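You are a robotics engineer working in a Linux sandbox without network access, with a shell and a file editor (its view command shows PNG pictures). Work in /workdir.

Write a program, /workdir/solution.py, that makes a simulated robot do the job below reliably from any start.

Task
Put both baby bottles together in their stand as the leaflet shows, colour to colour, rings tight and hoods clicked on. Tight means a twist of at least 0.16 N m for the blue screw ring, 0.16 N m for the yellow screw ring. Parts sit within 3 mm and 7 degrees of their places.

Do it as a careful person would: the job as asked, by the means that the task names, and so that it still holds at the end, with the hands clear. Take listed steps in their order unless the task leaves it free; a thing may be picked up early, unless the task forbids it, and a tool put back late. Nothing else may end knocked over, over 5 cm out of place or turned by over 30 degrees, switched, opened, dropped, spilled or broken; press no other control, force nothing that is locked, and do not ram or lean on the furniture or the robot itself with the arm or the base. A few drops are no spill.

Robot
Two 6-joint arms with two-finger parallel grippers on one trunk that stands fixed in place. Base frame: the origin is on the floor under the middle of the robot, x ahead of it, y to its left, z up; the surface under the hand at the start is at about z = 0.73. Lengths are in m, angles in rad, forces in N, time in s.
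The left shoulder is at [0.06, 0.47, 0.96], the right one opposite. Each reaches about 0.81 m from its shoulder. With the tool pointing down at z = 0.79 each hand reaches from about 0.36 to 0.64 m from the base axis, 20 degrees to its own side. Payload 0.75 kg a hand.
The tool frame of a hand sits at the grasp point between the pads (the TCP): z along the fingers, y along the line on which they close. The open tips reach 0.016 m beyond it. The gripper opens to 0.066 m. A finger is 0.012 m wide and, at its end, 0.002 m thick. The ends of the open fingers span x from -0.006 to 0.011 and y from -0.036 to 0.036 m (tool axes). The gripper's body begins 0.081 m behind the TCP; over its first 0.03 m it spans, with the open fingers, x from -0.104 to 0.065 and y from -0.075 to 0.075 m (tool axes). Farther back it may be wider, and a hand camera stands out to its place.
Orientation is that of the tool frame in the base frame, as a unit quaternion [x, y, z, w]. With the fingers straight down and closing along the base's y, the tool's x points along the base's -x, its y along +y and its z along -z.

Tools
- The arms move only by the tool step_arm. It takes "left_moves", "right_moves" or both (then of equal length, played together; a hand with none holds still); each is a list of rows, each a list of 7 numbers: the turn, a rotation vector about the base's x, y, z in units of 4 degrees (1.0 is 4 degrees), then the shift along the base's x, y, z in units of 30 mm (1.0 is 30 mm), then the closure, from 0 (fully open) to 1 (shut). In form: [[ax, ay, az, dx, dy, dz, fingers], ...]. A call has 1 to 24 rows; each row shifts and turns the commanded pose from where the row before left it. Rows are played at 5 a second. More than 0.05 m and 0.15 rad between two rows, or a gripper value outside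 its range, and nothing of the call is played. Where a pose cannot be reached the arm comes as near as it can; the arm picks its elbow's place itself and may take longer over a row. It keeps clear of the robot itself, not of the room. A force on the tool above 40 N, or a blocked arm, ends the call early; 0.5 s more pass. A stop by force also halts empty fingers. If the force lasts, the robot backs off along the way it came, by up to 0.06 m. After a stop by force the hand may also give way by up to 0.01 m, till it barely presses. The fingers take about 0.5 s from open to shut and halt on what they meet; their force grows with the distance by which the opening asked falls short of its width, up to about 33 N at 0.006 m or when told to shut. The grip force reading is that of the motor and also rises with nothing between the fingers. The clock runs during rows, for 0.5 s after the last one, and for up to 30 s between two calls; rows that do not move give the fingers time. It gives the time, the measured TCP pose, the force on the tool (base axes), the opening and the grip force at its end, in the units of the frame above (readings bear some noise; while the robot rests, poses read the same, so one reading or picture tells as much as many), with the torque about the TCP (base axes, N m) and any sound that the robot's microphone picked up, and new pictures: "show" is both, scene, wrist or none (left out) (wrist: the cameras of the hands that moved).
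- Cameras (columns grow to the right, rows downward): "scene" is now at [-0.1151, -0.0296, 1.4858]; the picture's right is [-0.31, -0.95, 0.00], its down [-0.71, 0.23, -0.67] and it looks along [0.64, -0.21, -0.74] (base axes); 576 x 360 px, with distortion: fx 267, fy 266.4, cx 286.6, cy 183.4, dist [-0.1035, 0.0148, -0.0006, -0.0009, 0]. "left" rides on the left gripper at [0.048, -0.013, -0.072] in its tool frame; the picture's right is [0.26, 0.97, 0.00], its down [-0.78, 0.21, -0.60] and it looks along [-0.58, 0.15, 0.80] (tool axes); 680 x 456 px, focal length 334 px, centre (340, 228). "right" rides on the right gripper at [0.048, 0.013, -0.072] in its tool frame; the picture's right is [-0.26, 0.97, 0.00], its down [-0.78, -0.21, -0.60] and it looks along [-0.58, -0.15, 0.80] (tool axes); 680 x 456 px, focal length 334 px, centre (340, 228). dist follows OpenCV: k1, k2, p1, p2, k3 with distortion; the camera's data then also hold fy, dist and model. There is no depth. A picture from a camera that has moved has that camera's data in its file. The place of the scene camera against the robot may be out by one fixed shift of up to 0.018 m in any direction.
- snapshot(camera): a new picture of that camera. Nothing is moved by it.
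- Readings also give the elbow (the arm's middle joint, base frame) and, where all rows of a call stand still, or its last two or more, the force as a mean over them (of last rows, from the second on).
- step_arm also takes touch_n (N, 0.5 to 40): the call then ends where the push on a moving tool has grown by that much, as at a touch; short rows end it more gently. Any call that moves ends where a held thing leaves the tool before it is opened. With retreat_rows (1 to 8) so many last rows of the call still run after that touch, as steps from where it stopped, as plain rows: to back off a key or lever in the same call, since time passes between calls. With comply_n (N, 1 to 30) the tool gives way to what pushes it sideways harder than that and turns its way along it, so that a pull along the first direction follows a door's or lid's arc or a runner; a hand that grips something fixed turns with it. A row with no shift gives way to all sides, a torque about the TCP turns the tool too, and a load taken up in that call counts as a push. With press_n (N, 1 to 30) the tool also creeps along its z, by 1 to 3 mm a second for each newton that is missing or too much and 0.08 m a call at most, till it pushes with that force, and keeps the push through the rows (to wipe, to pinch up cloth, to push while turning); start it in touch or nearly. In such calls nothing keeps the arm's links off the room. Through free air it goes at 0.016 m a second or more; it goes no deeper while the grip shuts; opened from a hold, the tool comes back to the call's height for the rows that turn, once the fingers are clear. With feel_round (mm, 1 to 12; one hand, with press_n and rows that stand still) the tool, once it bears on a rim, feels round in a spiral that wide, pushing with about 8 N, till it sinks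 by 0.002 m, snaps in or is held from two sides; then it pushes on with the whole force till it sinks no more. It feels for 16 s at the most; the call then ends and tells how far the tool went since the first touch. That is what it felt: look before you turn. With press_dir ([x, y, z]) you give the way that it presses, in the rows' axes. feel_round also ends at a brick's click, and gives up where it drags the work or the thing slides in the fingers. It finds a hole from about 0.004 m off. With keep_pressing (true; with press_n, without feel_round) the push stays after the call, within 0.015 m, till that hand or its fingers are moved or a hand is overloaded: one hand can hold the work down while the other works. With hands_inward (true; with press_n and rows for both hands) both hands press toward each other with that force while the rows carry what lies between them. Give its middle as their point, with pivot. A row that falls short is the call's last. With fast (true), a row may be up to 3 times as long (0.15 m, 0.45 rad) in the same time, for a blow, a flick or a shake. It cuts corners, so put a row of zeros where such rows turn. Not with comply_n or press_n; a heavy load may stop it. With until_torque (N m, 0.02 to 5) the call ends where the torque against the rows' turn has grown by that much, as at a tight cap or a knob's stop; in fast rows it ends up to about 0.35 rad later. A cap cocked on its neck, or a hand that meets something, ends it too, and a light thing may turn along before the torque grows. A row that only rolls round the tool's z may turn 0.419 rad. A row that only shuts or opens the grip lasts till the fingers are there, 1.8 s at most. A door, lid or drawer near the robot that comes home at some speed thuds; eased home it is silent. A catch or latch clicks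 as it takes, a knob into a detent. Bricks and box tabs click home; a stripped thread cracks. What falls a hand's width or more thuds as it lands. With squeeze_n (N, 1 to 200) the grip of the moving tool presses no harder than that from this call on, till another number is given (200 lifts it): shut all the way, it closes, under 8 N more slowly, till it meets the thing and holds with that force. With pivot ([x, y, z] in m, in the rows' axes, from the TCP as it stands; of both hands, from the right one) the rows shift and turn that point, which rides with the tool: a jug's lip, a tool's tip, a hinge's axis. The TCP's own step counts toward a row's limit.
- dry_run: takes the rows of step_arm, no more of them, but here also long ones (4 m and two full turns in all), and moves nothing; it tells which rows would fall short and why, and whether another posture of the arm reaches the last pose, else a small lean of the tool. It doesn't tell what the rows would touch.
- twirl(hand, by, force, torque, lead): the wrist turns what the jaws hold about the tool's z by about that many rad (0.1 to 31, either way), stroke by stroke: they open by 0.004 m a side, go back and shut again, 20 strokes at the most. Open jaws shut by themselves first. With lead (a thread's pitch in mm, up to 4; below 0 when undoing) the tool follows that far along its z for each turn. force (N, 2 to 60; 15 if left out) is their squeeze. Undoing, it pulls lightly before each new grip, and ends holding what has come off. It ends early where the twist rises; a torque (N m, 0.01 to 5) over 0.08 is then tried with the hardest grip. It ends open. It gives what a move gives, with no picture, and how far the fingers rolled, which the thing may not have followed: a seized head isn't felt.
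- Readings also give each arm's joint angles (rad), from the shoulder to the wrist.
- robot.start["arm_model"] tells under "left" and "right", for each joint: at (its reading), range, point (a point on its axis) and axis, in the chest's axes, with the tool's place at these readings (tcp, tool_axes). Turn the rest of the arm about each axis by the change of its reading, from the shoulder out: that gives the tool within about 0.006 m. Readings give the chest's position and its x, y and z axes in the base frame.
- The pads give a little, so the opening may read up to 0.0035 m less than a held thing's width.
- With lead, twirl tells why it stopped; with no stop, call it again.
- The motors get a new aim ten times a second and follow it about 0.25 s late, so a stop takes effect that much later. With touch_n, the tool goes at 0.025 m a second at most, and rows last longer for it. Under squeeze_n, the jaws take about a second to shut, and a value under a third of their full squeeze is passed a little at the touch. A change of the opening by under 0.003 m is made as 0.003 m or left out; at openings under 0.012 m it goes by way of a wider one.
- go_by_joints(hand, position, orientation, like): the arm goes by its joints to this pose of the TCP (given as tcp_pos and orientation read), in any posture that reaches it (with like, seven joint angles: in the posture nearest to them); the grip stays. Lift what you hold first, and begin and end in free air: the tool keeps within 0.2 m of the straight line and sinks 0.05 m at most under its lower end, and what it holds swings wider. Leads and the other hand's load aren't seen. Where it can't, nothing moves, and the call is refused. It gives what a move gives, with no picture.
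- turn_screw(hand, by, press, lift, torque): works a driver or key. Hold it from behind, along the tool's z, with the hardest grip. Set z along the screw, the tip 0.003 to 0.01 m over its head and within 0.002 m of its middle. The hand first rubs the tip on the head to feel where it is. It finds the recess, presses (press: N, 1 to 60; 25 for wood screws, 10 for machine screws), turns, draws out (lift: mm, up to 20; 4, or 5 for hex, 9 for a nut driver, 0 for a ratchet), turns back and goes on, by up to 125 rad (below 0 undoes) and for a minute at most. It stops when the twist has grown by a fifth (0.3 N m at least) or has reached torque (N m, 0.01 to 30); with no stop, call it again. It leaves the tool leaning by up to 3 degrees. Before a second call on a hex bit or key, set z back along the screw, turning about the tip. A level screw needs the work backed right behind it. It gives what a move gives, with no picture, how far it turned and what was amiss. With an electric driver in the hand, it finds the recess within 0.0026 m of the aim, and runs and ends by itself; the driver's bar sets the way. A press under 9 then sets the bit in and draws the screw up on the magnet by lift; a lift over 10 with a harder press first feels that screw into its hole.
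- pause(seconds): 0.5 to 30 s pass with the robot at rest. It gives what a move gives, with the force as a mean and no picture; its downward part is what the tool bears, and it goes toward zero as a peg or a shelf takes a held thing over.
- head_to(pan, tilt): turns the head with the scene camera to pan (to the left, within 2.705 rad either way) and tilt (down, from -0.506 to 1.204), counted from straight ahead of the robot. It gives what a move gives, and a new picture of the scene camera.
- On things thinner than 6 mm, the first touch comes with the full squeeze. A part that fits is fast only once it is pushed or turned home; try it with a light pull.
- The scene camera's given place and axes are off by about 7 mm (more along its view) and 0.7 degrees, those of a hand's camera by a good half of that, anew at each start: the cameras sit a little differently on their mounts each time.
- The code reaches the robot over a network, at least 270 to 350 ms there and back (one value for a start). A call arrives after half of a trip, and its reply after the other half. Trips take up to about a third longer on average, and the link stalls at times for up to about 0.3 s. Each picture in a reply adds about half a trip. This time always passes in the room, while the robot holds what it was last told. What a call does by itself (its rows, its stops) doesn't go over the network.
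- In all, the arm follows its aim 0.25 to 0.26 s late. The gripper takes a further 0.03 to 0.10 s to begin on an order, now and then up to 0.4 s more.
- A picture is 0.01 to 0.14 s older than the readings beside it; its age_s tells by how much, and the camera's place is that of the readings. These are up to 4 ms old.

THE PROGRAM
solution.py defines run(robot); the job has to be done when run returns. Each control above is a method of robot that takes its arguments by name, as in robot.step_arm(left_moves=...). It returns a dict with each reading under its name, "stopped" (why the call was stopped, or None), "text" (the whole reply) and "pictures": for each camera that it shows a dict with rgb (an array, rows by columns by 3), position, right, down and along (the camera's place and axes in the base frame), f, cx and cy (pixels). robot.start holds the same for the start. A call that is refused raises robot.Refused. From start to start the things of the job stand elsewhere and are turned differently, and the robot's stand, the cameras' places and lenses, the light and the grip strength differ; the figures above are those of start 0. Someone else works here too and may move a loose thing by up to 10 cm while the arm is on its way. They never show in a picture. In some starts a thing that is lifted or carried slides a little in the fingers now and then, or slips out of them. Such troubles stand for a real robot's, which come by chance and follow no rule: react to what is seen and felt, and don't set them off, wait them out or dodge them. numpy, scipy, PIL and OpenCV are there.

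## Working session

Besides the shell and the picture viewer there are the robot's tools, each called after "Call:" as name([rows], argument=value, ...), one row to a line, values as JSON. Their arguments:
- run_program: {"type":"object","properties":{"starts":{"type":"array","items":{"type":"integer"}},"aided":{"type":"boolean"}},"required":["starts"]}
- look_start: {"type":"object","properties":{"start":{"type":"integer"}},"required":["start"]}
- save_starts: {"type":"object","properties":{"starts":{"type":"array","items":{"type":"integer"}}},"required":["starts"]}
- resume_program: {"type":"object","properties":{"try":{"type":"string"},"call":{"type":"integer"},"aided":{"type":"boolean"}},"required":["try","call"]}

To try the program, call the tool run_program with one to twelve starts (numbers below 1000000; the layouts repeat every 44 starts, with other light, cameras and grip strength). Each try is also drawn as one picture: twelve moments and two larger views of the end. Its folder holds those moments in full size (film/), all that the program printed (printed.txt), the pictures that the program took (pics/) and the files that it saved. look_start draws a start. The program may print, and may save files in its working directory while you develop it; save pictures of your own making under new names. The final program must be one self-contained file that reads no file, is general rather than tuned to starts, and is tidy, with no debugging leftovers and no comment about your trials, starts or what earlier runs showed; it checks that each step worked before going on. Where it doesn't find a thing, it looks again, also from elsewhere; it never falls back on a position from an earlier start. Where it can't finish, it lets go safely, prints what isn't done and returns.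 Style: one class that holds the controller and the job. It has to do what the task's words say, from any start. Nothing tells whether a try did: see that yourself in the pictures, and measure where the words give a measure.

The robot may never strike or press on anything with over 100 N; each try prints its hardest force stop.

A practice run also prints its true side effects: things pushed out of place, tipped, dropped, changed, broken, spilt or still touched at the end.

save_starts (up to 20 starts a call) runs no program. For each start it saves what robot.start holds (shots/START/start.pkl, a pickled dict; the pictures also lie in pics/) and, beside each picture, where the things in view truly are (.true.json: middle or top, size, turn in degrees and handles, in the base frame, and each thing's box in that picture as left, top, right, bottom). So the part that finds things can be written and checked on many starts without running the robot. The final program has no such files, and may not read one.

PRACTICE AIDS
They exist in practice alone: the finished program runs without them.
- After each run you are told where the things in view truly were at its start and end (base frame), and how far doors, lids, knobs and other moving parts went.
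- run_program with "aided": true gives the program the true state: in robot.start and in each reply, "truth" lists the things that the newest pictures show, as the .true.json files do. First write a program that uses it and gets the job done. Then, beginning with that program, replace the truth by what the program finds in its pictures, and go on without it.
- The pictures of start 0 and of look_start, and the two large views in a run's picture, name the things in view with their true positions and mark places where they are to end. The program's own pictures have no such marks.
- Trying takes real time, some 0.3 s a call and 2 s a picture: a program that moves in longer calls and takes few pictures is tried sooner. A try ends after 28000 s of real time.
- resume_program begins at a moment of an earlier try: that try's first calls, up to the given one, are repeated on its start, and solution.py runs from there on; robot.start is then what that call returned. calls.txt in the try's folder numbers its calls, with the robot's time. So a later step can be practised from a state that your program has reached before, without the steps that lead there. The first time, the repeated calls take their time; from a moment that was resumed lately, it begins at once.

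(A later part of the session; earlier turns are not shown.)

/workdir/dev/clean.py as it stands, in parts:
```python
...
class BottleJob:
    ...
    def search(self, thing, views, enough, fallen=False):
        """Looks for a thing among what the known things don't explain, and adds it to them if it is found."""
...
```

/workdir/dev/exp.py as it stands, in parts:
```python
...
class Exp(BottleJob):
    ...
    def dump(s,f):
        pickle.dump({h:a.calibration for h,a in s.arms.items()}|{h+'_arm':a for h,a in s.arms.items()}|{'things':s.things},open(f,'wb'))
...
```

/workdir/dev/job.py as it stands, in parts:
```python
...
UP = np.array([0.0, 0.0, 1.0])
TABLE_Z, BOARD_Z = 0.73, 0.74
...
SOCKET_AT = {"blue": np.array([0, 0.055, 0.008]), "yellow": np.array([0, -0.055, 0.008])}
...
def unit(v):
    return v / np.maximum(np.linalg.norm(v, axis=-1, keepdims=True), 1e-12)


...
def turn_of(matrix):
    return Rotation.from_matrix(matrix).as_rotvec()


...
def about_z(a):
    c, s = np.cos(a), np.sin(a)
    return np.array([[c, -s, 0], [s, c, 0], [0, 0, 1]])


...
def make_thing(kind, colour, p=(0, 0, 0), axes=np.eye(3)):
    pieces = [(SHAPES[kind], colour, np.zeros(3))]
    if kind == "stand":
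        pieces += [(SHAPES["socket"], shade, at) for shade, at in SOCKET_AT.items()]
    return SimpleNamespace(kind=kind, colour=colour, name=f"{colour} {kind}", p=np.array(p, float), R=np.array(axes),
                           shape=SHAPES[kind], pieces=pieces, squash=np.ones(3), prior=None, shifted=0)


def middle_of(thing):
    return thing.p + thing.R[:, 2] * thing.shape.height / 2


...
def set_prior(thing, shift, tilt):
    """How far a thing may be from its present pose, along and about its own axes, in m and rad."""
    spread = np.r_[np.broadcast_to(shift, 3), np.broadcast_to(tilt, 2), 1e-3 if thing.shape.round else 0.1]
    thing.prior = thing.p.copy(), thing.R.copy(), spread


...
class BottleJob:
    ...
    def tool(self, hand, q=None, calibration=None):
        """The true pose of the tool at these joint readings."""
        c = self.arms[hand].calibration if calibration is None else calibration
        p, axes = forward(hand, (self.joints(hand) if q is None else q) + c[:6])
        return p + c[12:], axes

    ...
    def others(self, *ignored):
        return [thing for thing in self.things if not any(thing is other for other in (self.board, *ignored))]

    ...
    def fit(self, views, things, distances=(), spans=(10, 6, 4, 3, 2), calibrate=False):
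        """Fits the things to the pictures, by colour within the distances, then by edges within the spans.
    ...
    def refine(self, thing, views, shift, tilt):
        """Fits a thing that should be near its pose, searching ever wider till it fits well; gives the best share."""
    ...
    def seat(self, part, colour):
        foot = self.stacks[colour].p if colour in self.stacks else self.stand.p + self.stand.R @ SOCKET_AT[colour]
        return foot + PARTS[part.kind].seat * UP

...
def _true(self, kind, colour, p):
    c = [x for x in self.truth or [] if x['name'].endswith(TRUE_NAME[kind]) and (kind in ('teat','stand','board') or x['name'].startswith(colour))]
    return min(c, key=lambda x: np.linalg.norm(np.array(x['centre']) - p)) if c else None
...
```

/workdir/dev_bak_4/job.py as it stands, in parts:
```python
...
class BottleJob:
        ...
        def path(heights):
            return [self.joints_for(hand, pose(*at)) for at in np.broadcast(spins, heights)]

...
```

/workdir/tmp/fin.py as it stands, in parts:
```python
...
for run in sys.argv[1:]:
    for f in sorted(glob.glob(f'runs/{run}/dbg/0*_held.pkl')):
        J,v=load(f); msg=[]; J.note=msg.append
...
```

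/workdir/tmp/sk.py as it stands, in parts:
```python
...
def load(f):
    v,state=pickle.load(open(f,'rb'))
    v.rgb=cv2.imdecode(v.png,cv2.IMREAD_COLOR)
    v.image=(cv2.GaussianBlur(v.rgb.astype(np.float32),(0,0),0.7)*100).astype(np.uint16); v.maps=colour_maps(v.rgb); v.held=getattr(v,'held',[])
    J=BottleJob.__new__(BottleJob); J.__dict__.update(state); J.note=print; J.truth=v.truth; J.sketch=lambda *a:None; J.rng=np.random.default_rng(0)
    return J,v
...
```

```bash
cd /workdir && cat dev/refit.py | head -50; cat tmp/sk.py; ls runs/059_start17/dbg | tail -60 | tr '\n' ' '; sed -n 236,500p dev/p1.py
```

```text
from ba import *
from base import ik,SH,Rz
PAR['place'].update(bx=0,by=55,yx=0,yy=-55)
sh=build(PAR)
for o in C:
    v=View(o['pic']); v.R,v.t=o['R'],o['t']; W=mk(o,PAR,sh); classes(v)
    fit_camera(v,W,False); o['n'],o['r']=fit_camera(v,W,False); o['R'],o['t']=v.R,v.t
    h=o['h']; d=o['d']; p=np.array(d[h+'_tcp_pos']); R=Rot.from_quat(d[h+'_orientation']).as_matrix()
    q=ik(h,p,R); Q=Rz(q[0]); dR=v.R@v.R0.T
    ptrue=v.t+dR@(p-v.t0)
    o['dp']=ptrue-p; o['dr']=Rot.from_matrix(dR).as_rotvec(); o['q']=q
    if o['run'] in('010_start1','010_start10'): print(o['run'][4:],h[0],d['tag'].ljust(7),np.round(q,2),'dp',np.round(Q.T@o['dp']*1000,1),'dr',np.round(np.degrees(Q.T@o['dr']),1),round(float(o['r']),2))
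pickle.dump(C,open('tmp/cal.pkl','wb'))
import sys; sys.path.insert(0,'dev')
from job import *
from mont import mont
import glob
def load(f):
    v,state=pickle.load(open(f,'rb'))
    v.rgb=cv2.imdecode(v.png,cv2.IMREAD_COLOR)
    v.image=(cv2.GaussianBlur(v.rgb.astype(np.float32),(0,0),0.7)*100).astype(np.uint16); v.maps=colour_maps(v.rgb); v.held=getattr(v,'held',[])
    J=BottleJob.__new__(BottleJob); J.__dict__.update(state); J.note=print; J.truth=v.truth; J.sketch=lambda *a:None; J.rng=np.random.default_rng(0)
    return J,v
def draw(v,things,s=1,gain=1.3,only=None):
    im=np.clip(cv2.resize(v.rgb[...,::-1],None,fx=s,fy=s,interpolation=cv2.INTER_CUBIC)*gain,0,255).astype(np.uint8)
    for t in only or things:
        l=outline(v,t,things)
        for p,k in zip((l.pixels+.5)*s-.5,l.edge): cv2.circle(im,tuple(np.round(p*8).astype(int)),8,[(0,0,255),(0,255,0),(255,0,255)][k],-1,shift=3)
    return im
def files(run,calls):
    return [f for f in sorted(glob.glob(f'runs/{run}/dbg/0*.pkl')) if int(f.split('/')[-1][:4]) in calls]
if __name__=='__main__':
    fs=files(sys.argv[1],eval(sys.argv[2])); ims=[]
    for f in fs:
        J,v=load(f); ims.append(draw(v,J.things))
    cols=int(sys.argv[3]) if len(sys.argv)>3 else 2
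    mont(ims,cols=cols,scale=float(sys.argv[4]) if len(sys.argv)>4 else 1.0,gain=1.0,labels=[f.split('/')[-1] for f in fs])
0165_held.pkl 0167_held.pkl 0167_stand.pkl 0169_held.pkl 0169_stand.pkl 0172_held.pkl 0172_stand.pkl 0176_held.pkl 0176_stand.pkl 0179_held.pkl 0183_seat.pkl 0183_stand.pkl 0186_seat.pkl 0186_stand.pkl 0190_stand.pkl 0196_near.pkl 0205_held.pkl 0207_held.pkl 0207_stand.pkl 0209_held.pkl 0209_stand.pkl 0212_held.pkl 0212_stand.pkl 0215_held.pkl 0215_stand.pkl 0218_held.pkl 0221_held.pkl 0221_stand.pkl 0224_held.pkl 0224_stand.pkl 0227_held.pkl 0231_seat.pkl 0231_stand.pkl 0237_near.pkl 0246_held.pkl 0249_held.pkl 0249_stand.pkl 0251_held.pkl 0251_stand.pkl 0254_held.pkl 0254_stand.pkl 0258_held.pkl 0258_stand.pkl 0262_held.pkl 0262_stand.pkl 0267_held.pkl 0267_stand.pkl 0271_held.pkl 0271_stand.pkl 0274_held.pkl 0274_stand.pkl 0280_held.pkl 0280_stand.pkl 0283_held.pkl cp_0.pkl cp_111.pkl cp_151.pkl cp_190.pkl cp_231.pkl cp_46.pkl 
def middle_of(thing):
    return thing.p + thing.R[:, 2] * thing.shape.height / 2


def lowest(thing):
    return thing.p[2] + (thing.shape.hull @ thing.R[2]).min()


def highest(thing):
    return max(thing.p[2] + ((shape.hull + offset) @ thing.R[2]).max() for shape, _, offset in thing.pieces if shape.round)


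def set_prior(thing, shift, tilt):
    """How far a thing may be from its present pose, along and about its own axes, in m and rad."""
    spread = np.r_[np.broadcast_to(shift, 3), np.broadcast_to(tilt, 2), 1e-3 if thing.shape.round else 0.1]
    thing.prior = thing.p.copy(), thing.R.copy(), spread


def distance_to(thing, points):
    """The least distance of the points from the boxes and cylinders that enclose a thing."""
    least = np.inf
    for shape, _, offset in thing.pieces:
        local = (points - thing.p) @ thing.R - offset
        aside = np.hypot(local[:, 0], local[:, 1]) - shape.radius if shape.round else (abs(local[:, :2]) - shape.half).max(1)
        beyond = abs(local[:, 2] - shape.height / 2) - shape.height / 2
        least = min(least, np.where((aside > 0) & (beyond > 0), np.hypot(aside, beyond), np.maximum(aside, beyond)).min())
    return least


def hidden_by(shape, points, eye):
    """Which points the solid hides from the eye, both in the solid's frame."""
    hidden = np.zeros(len(points), bool)
    length = np.linalg.norm(eye - points, axis=1)
    d = (eye - points) / length[:, None]
    a = (d[:, :2] ** 2).sum(1) + 1e-12
    b = (points[:, :2] * d[:, :2]).sum(1)
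    root = b * b - a * ((points[:, :2] ** 2).sum(1) - shape.radius ** 2)
    half = np.sqrt(np.maximum(root, 0))
    rise = np.where(abs(d[:, 2]) < 1e-9, 1e-9, d[:, 2])
    low, high = np.sort([-points[:, 2] / rise, (shape.height - points[:, 2]) / rise], axis=0)
    enter = np.maximum(np.maximum((-b - half) / a, low), 0.0008)
    leave = np.minimum(np.minimum((half - b) / a, high), length)
    k = np.flatnonzero((root > 0) & (leave > enter))
    if len(k):
        steps = enter[k, None] + (leave - enter)[k, None] * np.linspace(0, 1, 40)
        at = points[k, None] + steps[..., None] * d[k, None]
        r = np.minimum((np.hypot(at[..., 0], at[..., 1]) * 4000 + 0.5).astype(int), shape.section.shape[1] - 1)
        z = (at[..., 2] * 4000 + 0.5).astype(int)
        hidden[k] = (shape.section[np.clip(z, 0, shape.section.shape[0] - 1), r] & (z > 0)).any(1)
    return hidden


def slab_contour(shape, eye):
    points, normals = [], []
    for axis in (0, 1):
        for side in (-1, 1):
            if side * eye[axis] < shape.half[axis]:
                along = np.arange(0.008 - shape.half[1 - axis], shape.half[1 - axis] - 0.007, 0.006)
                edge = np.full((len(along), 3), shape.height)
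                edge[:, axis], edge[:, 1 - axis] = side * shape.half[axis], along
                normal = unit(np.cross(np.eye(3)[1 - axis], edge - eye))
                points.append(edge)
                normals.append(normal * np.sign(normal[:, axis] * side)[:, None])
    points = np.vstack(points)
    return points, np.vstack(normals), np.full(len(points), SILHOUETTE)


def contour(shape, eye, count):
    """Edge points as the eye sees them, the normals of their planes of sight, and the kind of each edge."""
    if not shape.round:
        return slab_contour(shape, eye)
    distance, facing_eye = max(np.hypot(eye[0], eye[1]), 1e-6), np.arctan2(eye[1], eye[0])
    r, z, angle = shape.samples.T
    nr, nz = np.cos(angle), np.sin(angle)
    phi = (np.arange(count) + 0.5) * 2 * np.pi / count - np.pi
    facing = nr[:, None] * (distance * np.cos(phi) - r[:, None]) + (nz * (eye[2] - z))[:, None]
    step = np.hypot(np.diff(r), np.diff(z))
    i, j = np.nonzero((facing[:-1] * facing[1:] < 0) & ((step < 1e-9) & (np.diff(angle) > 0))[:, None])
    t = facing[i, j] / (facing[i, j] - facing[i + 1, j])
    cosine = (nr * r - nz * (eye[2] - z)) / np.maximum(nr * distance, 1e-9)
    k = np.flatnonzero((abs(cosine) < 1) & (np.r_[0, step] > 1e-9))
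    at = np.r_[i, k, k]
    around = np.r_[phi[j], np.arccos(cosine[k]), -np.arccos(cosine[k])] + facing_eye
    outward = np.r_[nr[i] * (1 - t) + nr[i + 1] * t, nr[k], nr[k]]
    upward = np.r_[nz[i] * (1 - t) + nz[i + 1] * t, nz[k], nz[k]]
    points = [np.column_stack([r[at] * np.cos(around), r[at] * np.sin(around), z[at]])]
    normals = [unit(np.column_stack([outward * np.cos(around), outward * np.sin(around), upward]))]
    for radius, height, *faces in shape.creases:
        seen = [np.cos(a) * (distance * np.cos(phi) - radius) + np.sin(a) * (eye[2] - height) > 0 for a in faces]
        around = phi[seen[0] & seen[1]] + facing_eye
        circle = np.column_stack([radius * np.cos(around), radius * np.sin(around), np.full(len(around), height)])
        points.append(circle)
        normal = unit(np.cross(np.cross(UP, circle), circle - eye))
        normals.append(np.where(normal[:, 2:] < 0, normal, -normal))
    points, normals = np.vstack(points), np.vstack(normals)
    edge = np.r_[np.where(outward < -0.01, HOLE, SILHOUETTE), np.full(len(points) - len(at), CREASE)]
    k = ~hidden_by(shape, points + normals * (edge != CREASE)[:, None] * 0.0002, eye)
    return points[k], normals[k], edge[k]


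# Pictures

def colour_maps(rgb):
    """How much each pixel looks like each of COLOURS, from 0 to 255, once the light's cast is taken out."""
    smooth = cv2.GaussianBlur(rgb.astype(np.float32), (0, 0), 1.0)
    logs, light = np.log(smooth + 5), smooth.mean(2)
    red, blue = logs[..., 0] - logs[..., 1], logs[..., 2] - logs[..., 1]
    grey = (abs(red - 0.03) < 0.13) & (abs(blue + 0.1) < 0.14)
    grey &= light > 0.6 * np.percentile(light[::4, ::4], 97)
    cast = (np.median(red[grey]), np.median(blue[grey])) if grey.sum() > 2000 else (0.03, -0.1)
    red, blue = red - np.float32(cast[0]), blue - np.float32(cast[1])
    light = light / np.float32(np.percentile(light[grey], 70) if grey.sum() > 2000 else 125)
    vivid = sigmoid((np.hypot(red, blue) - 0.2) / 0.03) * sigmoid((light - 0.13) / 0.015)
    maps = [sigmoid((blue - red - 0.3) / 0.04) * sigmoid((blue - 0.04) / 0.03),
            sigmoid((-blue - 0.44) / 0.04) * sigmoid((red + 0.06) / 0.03),
            sigmoid((red - 0.11) / 0.015) * sigmoid((blue + 0.48) / 0.03) * sigmoid((-blue - 0.17) / 0.03),
            sigmoid((-red - 0.17) / 0.03) * sigmoid((-0.03 - blue) / 0.03),
            sigmoid((light - 0.5) / 0.05) * (1 - vivid),
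            sigmoid((0.32 - light) / 0.025) * (1 - vivid)]
    return (np.array(maps) * 255).astype(np.uint8)


def project(view, points):
    local = (points - view.p) @ view.R
    return local[..., :2] / np.maximum(local[..., 2:], 1e-3) * view.f + view.centre


def on_level(view, pixels, z):
    """Where the rays through these pixels reach the height z."""
    rays = np.column_stack([(pixels - view.centre) / view.f, np.ones(len(pixels))]) @ view.R.T
    return view.p + rays * (z - view.p[2]) / np.minimum(rays[:, 2:], -1e-3)


def pixels_per_metre(view, p):
    return view.f / max((p - view.p) @ view.R[:, 2], 0.06)


def likeness(view, colour, pixels):
    """The colour maps at these pixels, from 0 to 1; outside the picture all counts as hidden."""
    x, y = np.rint(pixels[..., 0]).astype(int), np.rint(pixels[..., 1]).astype(int)
    height, width = view.maps.shape[1:]
    inside = (x >= 0) & (y >= 0) & (x < width) & (y < height)
    value = view.maps[colour, np.clip(y, 0, height - 1), np.clip(x, 0, width - 1)] / np.float32(255)
    return np.where(inside, value, np.equal(colour, DARK))


def covered(view, things, margin=5):
    """The pixels that the round pieces of these things take up."""
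    mask = np.zeros(view.maps.shape[1:], np.uint8)
    for thing in things:
        for shape, _, offset in thing.pieces:
            if shape.round and (thing.p + thing.R @ offset - view.p) @ view.R[:, 2] > 0.02:
                pixels = project(view, (shape.hull + offset) @ thing.R.T + thing.p)
                cv2.fillConvexPoly(mask, cv2.convexHull(np.clip(pixels, -5000, 5000).astype(np.int32)), 1)
    return cv2.dilate(mask, np.ones((2 * margin + 1,) * 2, np.uint8)) > 0


def outline(view, thing, others=(), count=60):
    """The edges of a thing that the view should show, less what the others hide."""
    eye = (view.p - thing.p) @ thing.R / thing.squash
    parts = []
    for shape, colour, offset in thing.pieces:
        points, normals, edge = contour(shape, eye - offset, count)
        parts.append((points + offset, normals, edge, np.full(len(points), COLOURS.index(colour)), np.full(len(points), len(parts))))
    points, normals, edge, colour, piece = (np.concatenate(x) for x in zip(*parts))
    points, normals = points * thing.squash, normals / thing.squash
    world = points @ thing.R.T + thing.p
    pixels = project(view, world)
    size = np.array(view.maps.shape[:0:-1])
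    depth = (world - view.p) @ view.R[:, 2]
    k = (pixels > 3).all(1) & (pixels < size - 4).all(1) & (depth > 0.02)
    sight = unit(thing.p - view.p)
    for other in [thing] + view.held + [other for other in others if other is not thing]:
        if thing.shape.round and np.linalg.norm(np.cross(other.p - view.p, sight)) > 0.2:
            continue
        for index, (shape, _, offset) in enumerate(other.pieces):
            free = k & (piece != index) if other is thing else k
            if shape.round and free.any():
                k[free] = ~hidden_by(shape, (world[free] - other.p) @ other.R - offset, (view.p - other.p) @ other.R - offset)
    return SimpleNamespace(points=points[k], pixels=pixels[k], depth=depth[k], edge=edge[k], colour=colour[k],
                           normals=unit((normals[k] @ thing.R.T @ view.R)[:, :2]))


def match_edges(view, thing, others, span):
    """Looks across each expected edge, span pixels either way, for the edge in the picture."""
    line = outline(view, thing, others)
    if not len(line.points):
        return None
    step = 0.5 if span <= 4 else 1.0
    offsets = np.arange(-span - step, span + step + 0.01, step)
    across, along = line.normals[:, None], line.normals[:, None, ::-1] * [-1, 1]
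    at = line.pixels[:, None] + offsets[:, None] * across
    inner, outer = (sum(cv2.remap(view.image, (at + d * across + k * along).astype(np.float32), None, cv2.INTER_LINEAR,
                                  borderMode=cv2.BORDER_REPLICATE) / np.float32(300) for k in (-1.5, 0, 1.5)) for d in (-0.8, 0.8))
    slope = np.linalg.norm(inner - outer, axis=2)
    contrast = slope / (np.linalg.norm(inner + outer, axis=2) / 2 + 30)
    under_gloss = np.maximum(2.5, 0.0015 * view.f / line.depth)[:, None, None]
    own_inside, own_deeper, own_outside = (likeness(view, line.colour[:, None], at + d * across) for d in (-2.5, -under_gloss, 2.5))
    clear = 1 - likeness(view, DARK, at + 3 * across)
    darker_outside = (inner - outer).sum(2) > 0
    plausible = np.maximum(own_inside, 0.8 * own_deeper) * np.choose(line.edge[:, None], [
        (1 - 0.6 * own_outside) * clear, np.maximum(darker_outside, 1 - own_outside), darker_outside * own_outside])
    peak = np.zeros(slope.shape, bool)
    peak[:, 1:-1] = (slope[:, 1:-1] >= slope[:, :-2]) & (slope[:, 1:-1] > slope[:, 2:])
    score = peak * plausible * np.minimum(contrast / 0.12, 1 + contrast) * np.exp(-0.5 * (offsets / span) ** 2)
    i, j = np.arange(len(at)), np.clip(score.argmax(1), 1, len(offsets) - 2)
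    before, top, after = slope[i, j - 1], slope[i, j], slope[i, j + 1]
    shift = offsets[j] + step * np.clip(0.5 * (before - after) / np.minimum(before - 2 * top + after, -1e-6), -0.5, 0.5)
    k = score[i, j] > 0.12
    inward = np.where(line.edge == HOLE, -1, 1)[:, None]
    visible = (line.edge != CREASE) & (likeness(view, DARK, line.pixels + 3 * inward * line.normals) < 0.5)
    near = abs(shift) < np.maximum(1.8, 0.00045 * view.f / line.depth)
    weights = np.minimum(score[i, j], 1)[k]
    return SimpleNamespace(view=view, thing=thing, points=line.points[k], normals=line.normals[k], scale=span / 4,
                           pixels=(line.pixels + shift[:, None] * line.normals)[k],
                           weights=weights * 4 / max(1, np.sqrt(weights.sum() / 12)) / max(1, span / 2) ** 2,
                           expected=visible.sum(), confirmed=(visible & k & near).sum())


def match_blob(view, thing, others, distance):
    """The shift in the picture, by up to that distance, at which the thing's silhouette best encloses its colour."""
    line = outline(view, thing, others, 32)
    k = np.flatnonzero((line.edge != CREASE) & (line.colour < 3))
    if len(k) < 12:
        return None
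    k = k[::1 + len(k) // 70]
    span = min(distance * pixels_per_metre(view, thing.p), 80)
    step = max(2, span / 12)
    steps = np.arange(-(span // step), span // step + 1) * step
    shifts = np.stack(np.meshgrid(steps, steps), -1).reshape(-1, 1, 2)
    inner, outer = (line.pixels[k] + d * max(3, step) * line.normals[k] + shifts for d in (-1, 1))
    score = ((likeness(view, line.colour[k], inner) - likeness(view, line.colour[k], outer))
             * (1 - likeness(view, DARK, outer))).mean(1)
    best = np.argmax(score - 0.05 * (shifts[:, 0] ** 2).sum(1) / span ** 2)
    if score[best] < 0.25:
        return None
    middle = line.points[k].mean(0)
    pixel = project(view, middle @ thing.R.T + thing.p) + shifts[best, 0]
    return SimpleNamespace(view=view, thing=thing, points=np.array([middle] * 2), normals=np.eye(2), scale=2 * step,
                           pixels=np.array([pixel] * 2), weights=np.full(2, score[best] / 4), score=score[best],
                           shift=shifts[best, 0], count=(line.edge != CREASE).sum())


def twist_equations(match):
    """Normal equations of a match for a shift and a turn of its thing about the base's origin."""
    view, thing = match.view, match.thing
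    world = match.points @ thing.R.T + thing.p
    local = (world - view.p) @ view.R
    miss = ((project(view, world) - match.pixels) * match.normals).sum(1)
    depth = np.maximum(local[:, 2:], 0.01)
    slant = -(match.normals * local[:, :2] / depth).sum(1)
    gradient = np.column_stack([match.normals, slant]) * view.f / depth @ view.R.T
    rows = np.column_stack([gradient, np.cross(world, gradient)])
    weights = match.weights / (1 + (miss / match.scale) ** 2)
    return (rows.T * weights) @ rows, rows.T @ (weights * miss)


def twist_about(p, axes):
    """Maps a shift of p along the given axes and a turn about them to a twist about the origin."""
    return np.block([[axes, np.cross(p, axes.T).T], [np.zeros((3, 3)), axes]])
```

```bash
cd /workdir && cat > tmp/ev.py <<'EOF'
import sys; sys.path.insert(0,'dev'); sys.path.insert(0,'tmp')
from sk import *
import job, re
def find(J,views,zs,zb,tilt=.002):
    stand, things = J.stand, J.things
    whole = make_thing("stand", "white", np.r_[stand.p[:2], BOARD_Z], stand.R)
    whole.pieces[1:1] = [(shape, shade, offset + SOCKET_AT[colour]) for colour, stack in J.stacks.items() for shape, shade, offset in stack.pieces]
    J.things = [J.board] + J.others(stand, *J.stacks.values(), *(arm.load for arm in J.arms.values()))
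    share = J.refine(whole, views, [0.006, 0.006, zs], tilt)
    J.things = things
    if share>.58:
        stand.p, stand.R = whole.p, about_z(turn_of(whole.R)[2])
        for colour, stack in J.stacks.items():
            stack.p, stack.R = stand.p + stand.R @ SOCKET_AT[colour], np.eye(3)
            set_prior(stack, [0.0008, 0.0008, zb], 0.001)
            J.fit(views, [stack], spans=(5, 3, 2))
    return share
V={'now':(4,.0005,.0002),'z3':(4,.003,.0002),'z3b':(4,.003,.001),'z3_1':(1,.003,.0002),'z3_2':(2,.003,.0005),'t':(4,.003,.0005,.01)}
out=[]
for run in sys.argv[2:]:
    seq=[]
    for f in sorted(glob.glob(f'{run}/dbg/0*_held.pkl')):
        g=f.replace('held','stand')
        if not os.path.exists(g): seq=[]; continue
        J,v=load(g); J0,_=load(f); seq.append(v)
        hand=v.hand; part=J0.arms[hand].load
        if part is None or part.kind=='bottle' or not v.truth: continue
        col=min(J0.stacks,key=lambda c:np.linalg.norm((J0.stacks[c].p-part.p)[:2]))
        d=part.p-J0.seat(part,col)
        if np.linalg.norm(d[:2])>.008 or d[2]>.02: continue
        a=job._true(J0,part.kind,part.colour,middle_of(part)); b=job._true(J0,'bottle',col,part.p)
        if not(a and b): continue
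        true=np.array(a['centre'])-part.R[:,2]*part.shape.height/2-np.array(b['centre'])+.056*UP
        row={}
        T=J0.tool(hand,v.q)[1]; y=unit(T[:,1]*[1,1,0]); x=np.cross(y,UP)
        for k,p in V.items():
            J1,_=load(f); s=find(J1,seq[-p[0]:],*p[1:]); e=(part.p-J1.stacks[col].p-true)*1000
            row[k]=np.r_[e@x,e@y,e[2],s]
        out.append((run,f[-13:-9],part.kind,hand,row))
        print(run[5:],f[-13:-9],part.kind,hand[0],' | '.join(' '.join(f'{c:4.1f}' for c in r[:3]) for r in row.values()),flush=True)
pickle.dump(out,open(sys.argv[1],'wb'))
EOF
(OMP_NUM_THREADS=1 python3 tmp/ev.py tmp/ev_a.pkl runs/059_start17 runs/059_start9 runs/058_start28 runs/045_start38 > tmp/ev_a.txt 2>&1 &) ; OMP_NUM_THREADS=1 timeout 400 python3 tmp/ev.py tmp/ev_b.pkl runs/059_start21 runs/058_start9 runs/038_start42 runs/038_start34 runs/037_start41 runs/037_start7 > tmp/ev_b.txt 2>&1; sleep 5; head -24 tmp/ev_a.txt; python3 - <<'EOF'
import pickle,numpy as np
o=pickle.load(open('/workdir/tmp/ev_a.pkl','rb'))+pickle.load(open('/workdir/tmp/ev_b.pkl','rb'))
for kind in ('teat','ring','hood'):
  for k in o[0][4]:
    E=np.array([r[4][k] for r in o if r[2]==kind]); print(kind,k,len(E),'mean',E.mean(0).round(2),'sd',E.std(0).round(2),'max',abs(E).max(0).round(1))
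EOF
```

```text
059_start17 0176 teat l -0.4 -0.2  0.6 | -0.4 -0.2  0.6 | -0.4 -0.2  0.6 | -0.2 -0.1  0.4 | -0.3 -0.2  0.5 | -0.3 -0.2  0.6
059_start17 0215 teat r -1.2  0.2  0.8 | -1.2  0.2  0.8 | -1.2  0.2  0.8 | -1.1  0.2  1.0 | -1.0  0.2  0.8 | -1.2  0.2  0.8
059_start17 0221 teat r -0.4 -0.4  1.2 | -0.4 -0.4  1.2 | -0.4 -0.4  0.9 | -0.4 -0.4  1.2 | -0.4 -0.4  1.0 | -0.4 -0.4  1.0
059_start17 0224 teat r -0.7  0.4  1.3 | -0.7  0.4  1.3 | -0.6  0.4  0.9 | -0.8  0.4  1.4 | -0.6  0.4  1.0 | -0.6  0.4  1.0
059_start17 0258 ring r  0.1 -0.5  1.6 |  0.1 -0.5  1.7 |  0.2 -0.6  1.5 |  2.2 -0.3  0.0 |  0.3 -1.1  1.3 |  0.1 -0.5  1.7
059_start17 0262 ring r -1.0 -0.7  2.6 | -0.9 -0.8  2.8 | -0.9 -0.7  3.2 | -1.4 -0.2  1.2 | -1.5 -0.3  1.0 | -0.9 -0.7  2.7
059_start17 0267 ring r  0.4 -0.6  2.7 |  0.3 -0.5  3.0 |  0.4 -0.5  3.4 | -0.5  0.0  3.6 |  0.0  0.1  1.1 |  0.4 -0.5  3.5
059_start17 0271 ring r -1.4 -0.1  0.6 | -1.4 -0.1  0.4 | -1.5 -0.2  0.1 | -1.5 -0.1  0.0 | -1.5 -0.1 -0.1 | -1.4 -0.2  0.3
059_start17 0274 ring r  0.6  1.3  1.9 |  0.2  1.1  1.0 |  0.2  1.1  0.8 |  0.3  1.2  1.6 | -0.0  1.1  0.3 |  1.1  1.2  1.1
059_start17 0280 ring r -1.8 -0.9 14.9 | -1.8 -0.9 14.9 | -1.8 -0.9 14.9 | -1.8 -0.9 14.9 | -1.8 -0.9 14.9 | -1.8 -0.9 14.9
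059_start9 0159 teat l  0.9  0.2  0.1 |  0.9  0.2  0.1 |  0.9  0.2  0.2 |  1.1  0.3 -0.0 |  1.2  0.3 -0.0 |  1.0  0.2  0.2
059_start9 0215 teat r -1.1  0.9  1.5 | -1.1  0.9  1.5 | -1.1  0.8  0.9 | -1.6  1.0  2.1 | -1.3  0.9  1.6 | -1.1  0.8  1.2
059_start9 0221 teat r -0.6  0.2  0.6 | -0.5  0.2  0.5 | -0.5  0.2 -0.1 | -0.8  0.3  1.7 | -0.7  0.3  1.3 | -0.4  0.2  0.3
059_start9 0226 teat r -0.5  1.0  1.1 | -0.6  1.0  1.4 | -0.4  1.0  0.6 | -0.6  1.2  1.4 | -0.4  1.1  0.7 | -0.4  1.0  0.8
059_start9 0289 ring l -1.2 -1.0  0.5 | -1.2 -1.0  0.6 | -1.1 -0.9  0.5 |  1.6 -1.1 -0.6 | -1.0 -0.9  0.4 | -1.0 -0.8  0.5
059_start9 0296 ring l -3.8  0.8 -0.0 | -3.8  0.8 -0.0 | -3.7  0.8 -0.1 | -0.1  0.8 -0.7 |  0.2  1.1 -1.6 | -3.2  1.3  0.2
059_start9 0299 ring l  0.2 -0.6 -0.3 |  0.2 -0.6 -0.3 |  0.0 -0.6 -0.2 | -2.3 -0.7  0.8 | -0.1 -0.8 -0.1 | -1.7 -0.3  0.7
059_start9 0512 ring r -0.5  0.4  0.5 | -0.5  0.4  0.5 | -0.5  0.4  0.2 | -0.3  0.6 -0.3 | -0.4  0.5 -0.2 | -0.4  0.4  0.5
059_start9 0656 hood l  0.1  0.4 -0.1 |  0.1  0.4 -0.1 |  0.4  0.5 -0.8 | -0.0  1.0 -0.5 |  0.5  0.6 -0.6 |  0.3  0.6 -0.5
059_start9 0715 hood r  0.2 -0.6  1.1 |  0.2 -0.6  1.1 |  0.3 -0.6  0.6 |  0.0 -0.2  1.8 |  0.0 -0.4  1.6 |  0.3 -0.6  1.0
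058_start28 0162 teat l -0.7 -1.0  0.3 | -0.7 -1.0  0.2 | -0.8 -1.1  0.3 | -0.3 -1.1 -0.1 | -0.1 -0.9 -0.5 | -0.8 -1.1  0.3
058_start28 0171 teat l -1.0 -0.0  0.8 | -0.8 -0.0  0.6 | -0.6  0.1  0.3 | -0.8 -0.0  0.6 | -0.7  0.0  0.4 | -0.7  0.0  0.4
058_start28 0173 teat l -0.4 -0.3  1.5 | -0.4 -0.3  1.5 | -0.3 -0.3  1.4 | -0.5 -0.3  1.4 | -0.3 -0.3  1.4 | -0.3 -0.3  1.4
058_start28 0205 teat r -1.2  0.1 -0.1 | -1.2  0.1 -0.1 | -1.2  0.1  0.1 | -1.2  0.1  0.2 | -1.2  0.2  0.4 | -1.2  0.2  0.1
teat now 30 mean [-0.71  0.11  0.7   0.84] sd [0.79 0.64 0.61 0.05] max [2.5 2.5 2.  1. ]
teat z3 30 mean [-0.71  0.11  0.69  0.84] sd [0.79 0.64 0.62 0.05] max [2.5 2.5 2.1 1. ]
teat z3b 30 mean [-0.68  0.11  0.56  0.84] sd [0.79 0.64 0.57 0.05] max [2.5 2.5 1.6 1. ]
teat z3_1 30 mean [-0.75  0.05  1.07  0.85] sd [0.87 0.76 0.97 0.06] max [2.6 2.5 4.  1. ]
teat z3_2 30 mean [-0.67  0.13  0.68  0.86] sd [0.82 0.64 0.63 0.05] max [2.8 2.5 2.3 1. ]
teat t 30 mean [-0.58  0.08  0.78  0.85] sd [0.87 0.65 0.93 0.05] max [2.1 2.5 3.7 1. ]
ring now 60 mean [-0.48  0.13  0.7   0.75] sd [0.8  0.56 1.97 0.07] max [ 3.8  1.3 14.9  0.8]
ring z3 60 mean [-0.46  0.13  0.69  0.75] sd [0.81 0.55 1.98 0.07] max [ 3.8  1.2 14.9  0.9]
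ring z3b 60 mean [-0.48  0.12  0.66  0.75] sd [0.82 0.54 2.   0.07] max [ 3.7  1.2 14.9  0.9]
ring z3_1 60 mean [-0.06 -0.11  0.43  0.78] sd [1.01 0.59 2.08 0.07] max [ 2.8  1.6 14.9  0.9]
ring z3_2 60 mean [-0.21  0.02  0.42  0.76] sd [0.67 0.52 1.98 0.08] max [ 1.8  1.1 14.9  0.9]
ring t 60 mean [-0.47  0.16  0.73  0.76] sd [0.79 0.55 1.98 0.07] max [ 3.2  1.3 14.9  0.9]
hood now 17 mean [ 0.02 -0.15  1.08  0.75] sd [0.56 0.53 0.84 0.05] max [0.9 1.  2.4 0.8]
hood z3 17 mean [ 0.01 -0.15  1.19  0.75] sd [0.56 0.54 1.03 0.04] max [0.9 1.1 2.9 0.8]
hood z3b 17 mean [-0.05 -0.12  1.78  0.75] sd [0.58 0.56 1.29 0.04] max [1.  1.  4.1 0.8]
hood z3_1 17 mean [ 0.04 -0.14  1.12  0.75] sd [0.7  0.63 1.03 0.09] max [1.4 1.3 2.5 0.9]
hood z3_2 17 mean [ 0.25 -0.29  1.02  0.76] sd [0.79 0.68 1.13 0.08] max [1.6 2.  3.1 0.9]
hood t 17 mean [ 0.08 -0.2   1.4   0.76] sd [0.78 0.64 1.2  0.05] max [2.  1.4 3.5 0.8]
```

```bash
cd /workdir && sed -n 182,236p dev/p1.py; python3 - <<'EOF'
import re,glob
for r in sorted(glob.glob('/workdir/runs/0[3-5]*')):
    try: txt=open(r+'/notes.txt').read()
    except: continue
    o=[]
    for seg in re.split(r'\n(?===)',txt):
        if not seg.startswith('== put the ring'): continue
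        s='';last='';lean=''
        for l in seg.splitlines():
            m=re.search(r'plan \w+ ring->\w+ (\w+) lean (\S+)',l)
            if m: lean=m[1][0]+m[2]
            m=re.search(r'lined up 0.013 (\[.*?\]).*TRUE d (\[.*?\])',l)
            if m: last=m[1]+m[2]
            m=re.search(r'lower 2 miss (\[.*?\]) F \[\S+ \S+ (\S+)\]',l)
            if m and last: s+=f"\n      {last} -> {m[1]} F{m[2]}"; last=''
        if s.count('\n')>1: o.append(lean+s)
        elif s: o.append(lean+' ok')
    if o: print(r[14:],' | '.join(o))
EOF
```

```text
    """Points that span the open gripper, in its tool frame."""
    fingers = [FINGERTIP + (edge * (TIP_WIDTH / 2 + 0.21 * s), side * (OPENING / 2 + thick), -s)
               for s in np.arange(0, 0.09, 0.011) for side in (-1, 1) for edge in (-1, 1) for thick in (0, 0.003 + 0.38 * s)]
    boxes = [((-0.035, -0.075, -0.12), (0.035, 0.075, -0.081)), ((-0.104, -0.045, -0.13), (0.04, 0.045, -0.081)),
             ((0.035, -0.035, -0.12), (0.07, 0.035, -0.068)), ((-0.05, -0.04, -0.22), (0.04, 0.04, -0.13))]
    grids = [np.meshgrid(*(np.linspace(a, b, 2 + int((b - a) / 0.03)) for a, b in zip(*box))) for box in boxes]
    return np.vstack([fingers] + [np.reshape(grid, (3, -1)).T for grid in grids])


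GRIPPER = gripper_points()


# The things

def lathe(points, creases=()):
    """A solid of revolution from its section in mm, listed outward along the foot and then upward."""
    rz = np.array(points, float) / 1000
    sides = np.diff(rz, axis=0)
    normal = np.unwrap(np.arctan2(-sides[:, 0], sides[:, 1]))
    samples = [[*(rz[i] + t * side), normal[i]] for i, side in enumerate(sides)
               for t in np.linspace(0, 1, int(np.ceil(np.linalg.norm(side) / 0.003)) + 1)]
    radius, height = rz.max(0)
    section = np.zeros((int(height * 4000) + 4, int(radius * 4000) + 4), np.uint8)
    cv2.fillPoly(section, [np.round(rz * 64000).astype(np.int32)], 1, shift=4)
    section = cv2.erode(section, np.ones((3, 3), np.uint8), borderType=cv2.BORDER_REPLICATE) > 0
    hull = [(r * np.cos(a), r * np.sin(a), z) for r, z in rz if r > 0 for a in np.arange(12) * np.pi / 6]
    return SimpleNamespace(round=True, radius=radius, height=height, samples=np.array(samples), section=section,
                           hull=np.array(hull), creases=[(*rz[i], normal[i - 1], normal[i]) for i in creases])


def slab(length, width, height):
    return SimpleNamespace(round=False, half=np.array([length, width]) / 2000, height=height / 1000)


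SHAPES = {
    "bottle": lathe([(0, 0), (24, 0), (27, 3), (27, 89.5), (21.2, 101), (21.2, 112), (18.8, 112), (18.8, 4), (0, 4)], (5, 6)),
    "teat": lathe([(0, 0), (17, 0), (17, 6.4), (21.4, 6.4), (21.4, 9.5), (15.8, 9.5), (15.8, 20), (14.1, 26.2), (10.4, 31),
                   (5.5, 33.5), (6.4, 43.5), (5.4, 47.1), (2.9, 49.1), (0, 49.5)], (4,)),
    "ring": lathe([(22.5, 15.3), (22.5, 0), (27.1, 0), (27.1, 14), (23.6, 14), (23.6, 21), (16.5, 21), (16.5, 15.3),
                   (22.5, 15.3)], (3, 5, 6)),
    "hood": lathe([(0, 0), (26.8, 0), (26, 30.2), (21.2, 42), (13.6, 47.5), (0, 48)]),
    "socket": lathe([(28, 0), (31.5, 0), (31.5, 30), (28, 30), (28, 0)], (2, 3)),
    "stand": slab(90, 200, 8),
    "board": slab(300, 560, 10),
}


def make_thing(kind, colour, p=(0, 0, 0), axes=np.eye(3)):
    pieces = [(SHAPES[kind], colour, np.zeros(3))]
    if kind == "stand":
        pieces += [(SHAPES["socket"], shade, at) for shade, at in SOCKET_AT.items()]
    return SimpleNamespace(kind=kind, colour=colour, name=f"{colour} {kind}", p=np.array(p, float), R=np.array(axes),
                           shape=SHAPES[kind], pieces=pieces, squash=np.ones(3), prior=None, shifted=0)


035_start13 r0.35 ok
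035_start5 l0.18
      [-0.4 -0.3 -0.1][0. 3.] -> [-2.6 -2.  -5.1] F8.8
      [-0.6  0.5  2.2][0. 0.] -> [-1.9  2.  -4.3] F8.1 | r0.18 ok
037_start0 r0.03
      [ 0.1 -0.5  0.9][1. 1.] -> [-1.2 -0.9 -5.6] F11.4
      [0.1 0.1 0.5][1. 1.] -> [-0.4  0.5 -0.1] F1.9 | r0.03
      [ 0.1 -0.1  0. ][0. 0.] -> [-1.3 -0.5 -5.2] F6.8
      [-0.5 -0.2 -0. ][0. 0.] -> [-1.3 -0.1 -5.1] F6.5
      [ 0.3 -0.3 -0.9][2. 1.] -> [-0.2  0.7  1.2] F5.4
037_start20 r0.18
      [0.5 0.3 0.5][0. 0.] -> [-0.9 -1.9 -5.1] F7.1
      [ 0.5 -0.2  0.2][0. 0.] -> [-0.4 -1.3 -2.7] F1.9 | r0.18
      [-0.5 -0.3  1.3][0. 0.] -> [-0.9 -1.1 -5. ] F7.3
      [-0.6  0.2 -2.2][-2.  0.] -> [-0.1 -0.5  0.1] F1.6
037_start41 r0.18
      [-0.2 -0.5  0.1][1. 0.] -> [-1.5 -1.1 -5.4] F8.3
      [-0.4  0.1 -1.1][1. 0.] -> [-1.2 -1.3 -5.6] F8.0
      [-0.3 -0.5 -3.8][1. 0.] -> [-1.  -0.7  0.7] F4.7 | r0.03 ok
037_start7 l0.18
      [-0.2  0.6  1.7][0. 0.] -> [-1.6  1.2 -5.3] F8.2
      [-0.8 -0.3  0.9][0. 0.] -> [-0.4  0.7  1.9] F5.9 | r0.17
      [0.1 0.2 1.1][0. 1.] -> [-1.8 -1.4 -5.6] F8.3
      [ 0.8 -0.2 -0.3][1. 0.] -> [-1.7 -1.3 -5. ] F7.6
      [-0.9 -0.   1.5][1. 1.] -> [-0.6 -0.1  1.5] F7.5
038_start21 r0.38
      [ 0.1 -0.1 -0.4][0. 0.] -> [-1.7 -1.7 -5.3] F6.6
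      [0.2 0.7 0.1][0. 0.] -> [-0.1 -0.3 -0.6] F2.5
038_start27 r0.59 ok | r0.18 ok
038_start34 r0.21 ok | r0.19
      [ 0.  -0.4 -0.2][ 0. -1.] -> [-1.2 -0.7 -5.7] F9.6
      [ 0.7 -0.3 -0.8][1. 0.] -> [-1.5 -0.5 -2.5] F2.7
038_start38 r0.39
      [-0.2 -0.7  0.3][1. 0.] -> [-1.7 -1.3 -5.6] F8.9
      [-0.6  0.5  1.3][-1. -1.] -> [-0.4 -0.2  0.2] F1.5 | r0.60 ok
038_start42 r0.39 ok | l0.38 ok
038_start9 l0.38
      [ 0.2  0.3 -2.4][1. 0.] -> [-1.   0.7 -5.7] F6.8
      [ 0.8 -0.9 -0.3][ 0. -1.] -> [-0.2 -0.2 -0. ] F2.4 | r0.19
      [ 0.1  0.8 -0. ][1. 1.] -> [-0.9 -1.4 -5.4] F5.4
      [-0.3 -1.4 -3.3][-1. -1.] -> [-1.3  0.1 -5.2] F4.1
      [-0.2 -0.3 -1.9][1. 0.] -> [-1.7 -1.1 -4.5] F6.6
      [ 0.6  0.1 -1.4][ 0. -1.] -> [-1.2 -0.3 -5.5] F5.0
      [-0.2 -0.5  1.6][0. 0.] -> [-1.9 -1.4 -4.1] F5.8
045_start21 r0.45
      [0.4 0.7 2.5][1. 2.] -> [-1.8 -1.6 -7.3] F7.3
      [-0.2 -0.2 -0.2][-1.  0.] -> [-0.6 -0.2 -1.6] F3.8
      [0.2 0.7 2.4][0. 0.] -> [-1.2 -0.6 -1.4] F1.6 | r0.17 ok
045_start28 r0.37 ok | r0.59 ok
045_start38 r0.39 ok | r0.17
      [-0.5 -0.2 -1.5][0. 0.] -> [-1.4 -1.3 -6. ] F6.1
      [-0.3 -0.6 -0.4][ 1. -1.] -> [-1.4 -1.5 -5.6] F8.5
      [ 0.1 -0.5 -0.9][2. 0.] -> [-1.6 -0.9 -3.4] F8.8
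      [-0.5  0.6  1.6][-1.  0.] -> [-0.1 -0.4  0.1] F2.9
045_start9 l0.36 ok | r0.39 ok
058_start28 r0.38
      [-0.2  0.3  1.1][0. 0.] -> [-1.2 -1.9 -5. ] F6.3
      [ 0.6 -0.1 -0.7][1. 0.] -> [-2.3 -2.  -5.1] F6.6
      [-0.  -0.9  0.4][1. 0.] -> [-1.9 -1.1 -4.9] F6.2
      [-0.2 -0.1  0.6][0. 0.] -> [0.1 0.7 0.4] F2.6 | r0.59 ok
058_start9 l0.37 ok
059_start17 r0.59
      [ 0.6 -0.4  0.1][ 1. -1.] -> [-3.1 -0.  -6.8] F6.8
      [-0.2 -0.3  0.3][0. 0.] -> [-3.3  0.1 -6.4] F6.3
      [ 0.  -0.1  1.4][-1.  1.] -> [-2.3 -1.1 -6.9] F7.4
      [-0.1 -0.1  1.4][ 0. -1.] -> [-3.4  1.8 -1.4] F3.4
059_start21 r0.45 ok | r0.18
      [-0.1 -0.5  0.6][0. 0.] -> [-1.6 -1.4 -5.7] F11.4
      [0.7 0.5 0.4][1. 1.] -> [-1.4 -1.6 -5.2] F9.5
      [ 0.5 -0.7  0.5][2. 1.] -> [-1.3 -1.3 -5.6] F11.4
      [-0.7 -0.3 -0.9][-1.  0.] -> [-0.3 -0.7  1.4] F8.3
059_start9 l0.38
      [-0.5  0.2 -0.9][1. 0.] -> [-0.8  1.8 -5.7] F5.7
      [ 0.5  0.4 -1.7][1. 1.] -> [-0.5 -0.1 -0.8] F3.4 | r0.18 ok
```

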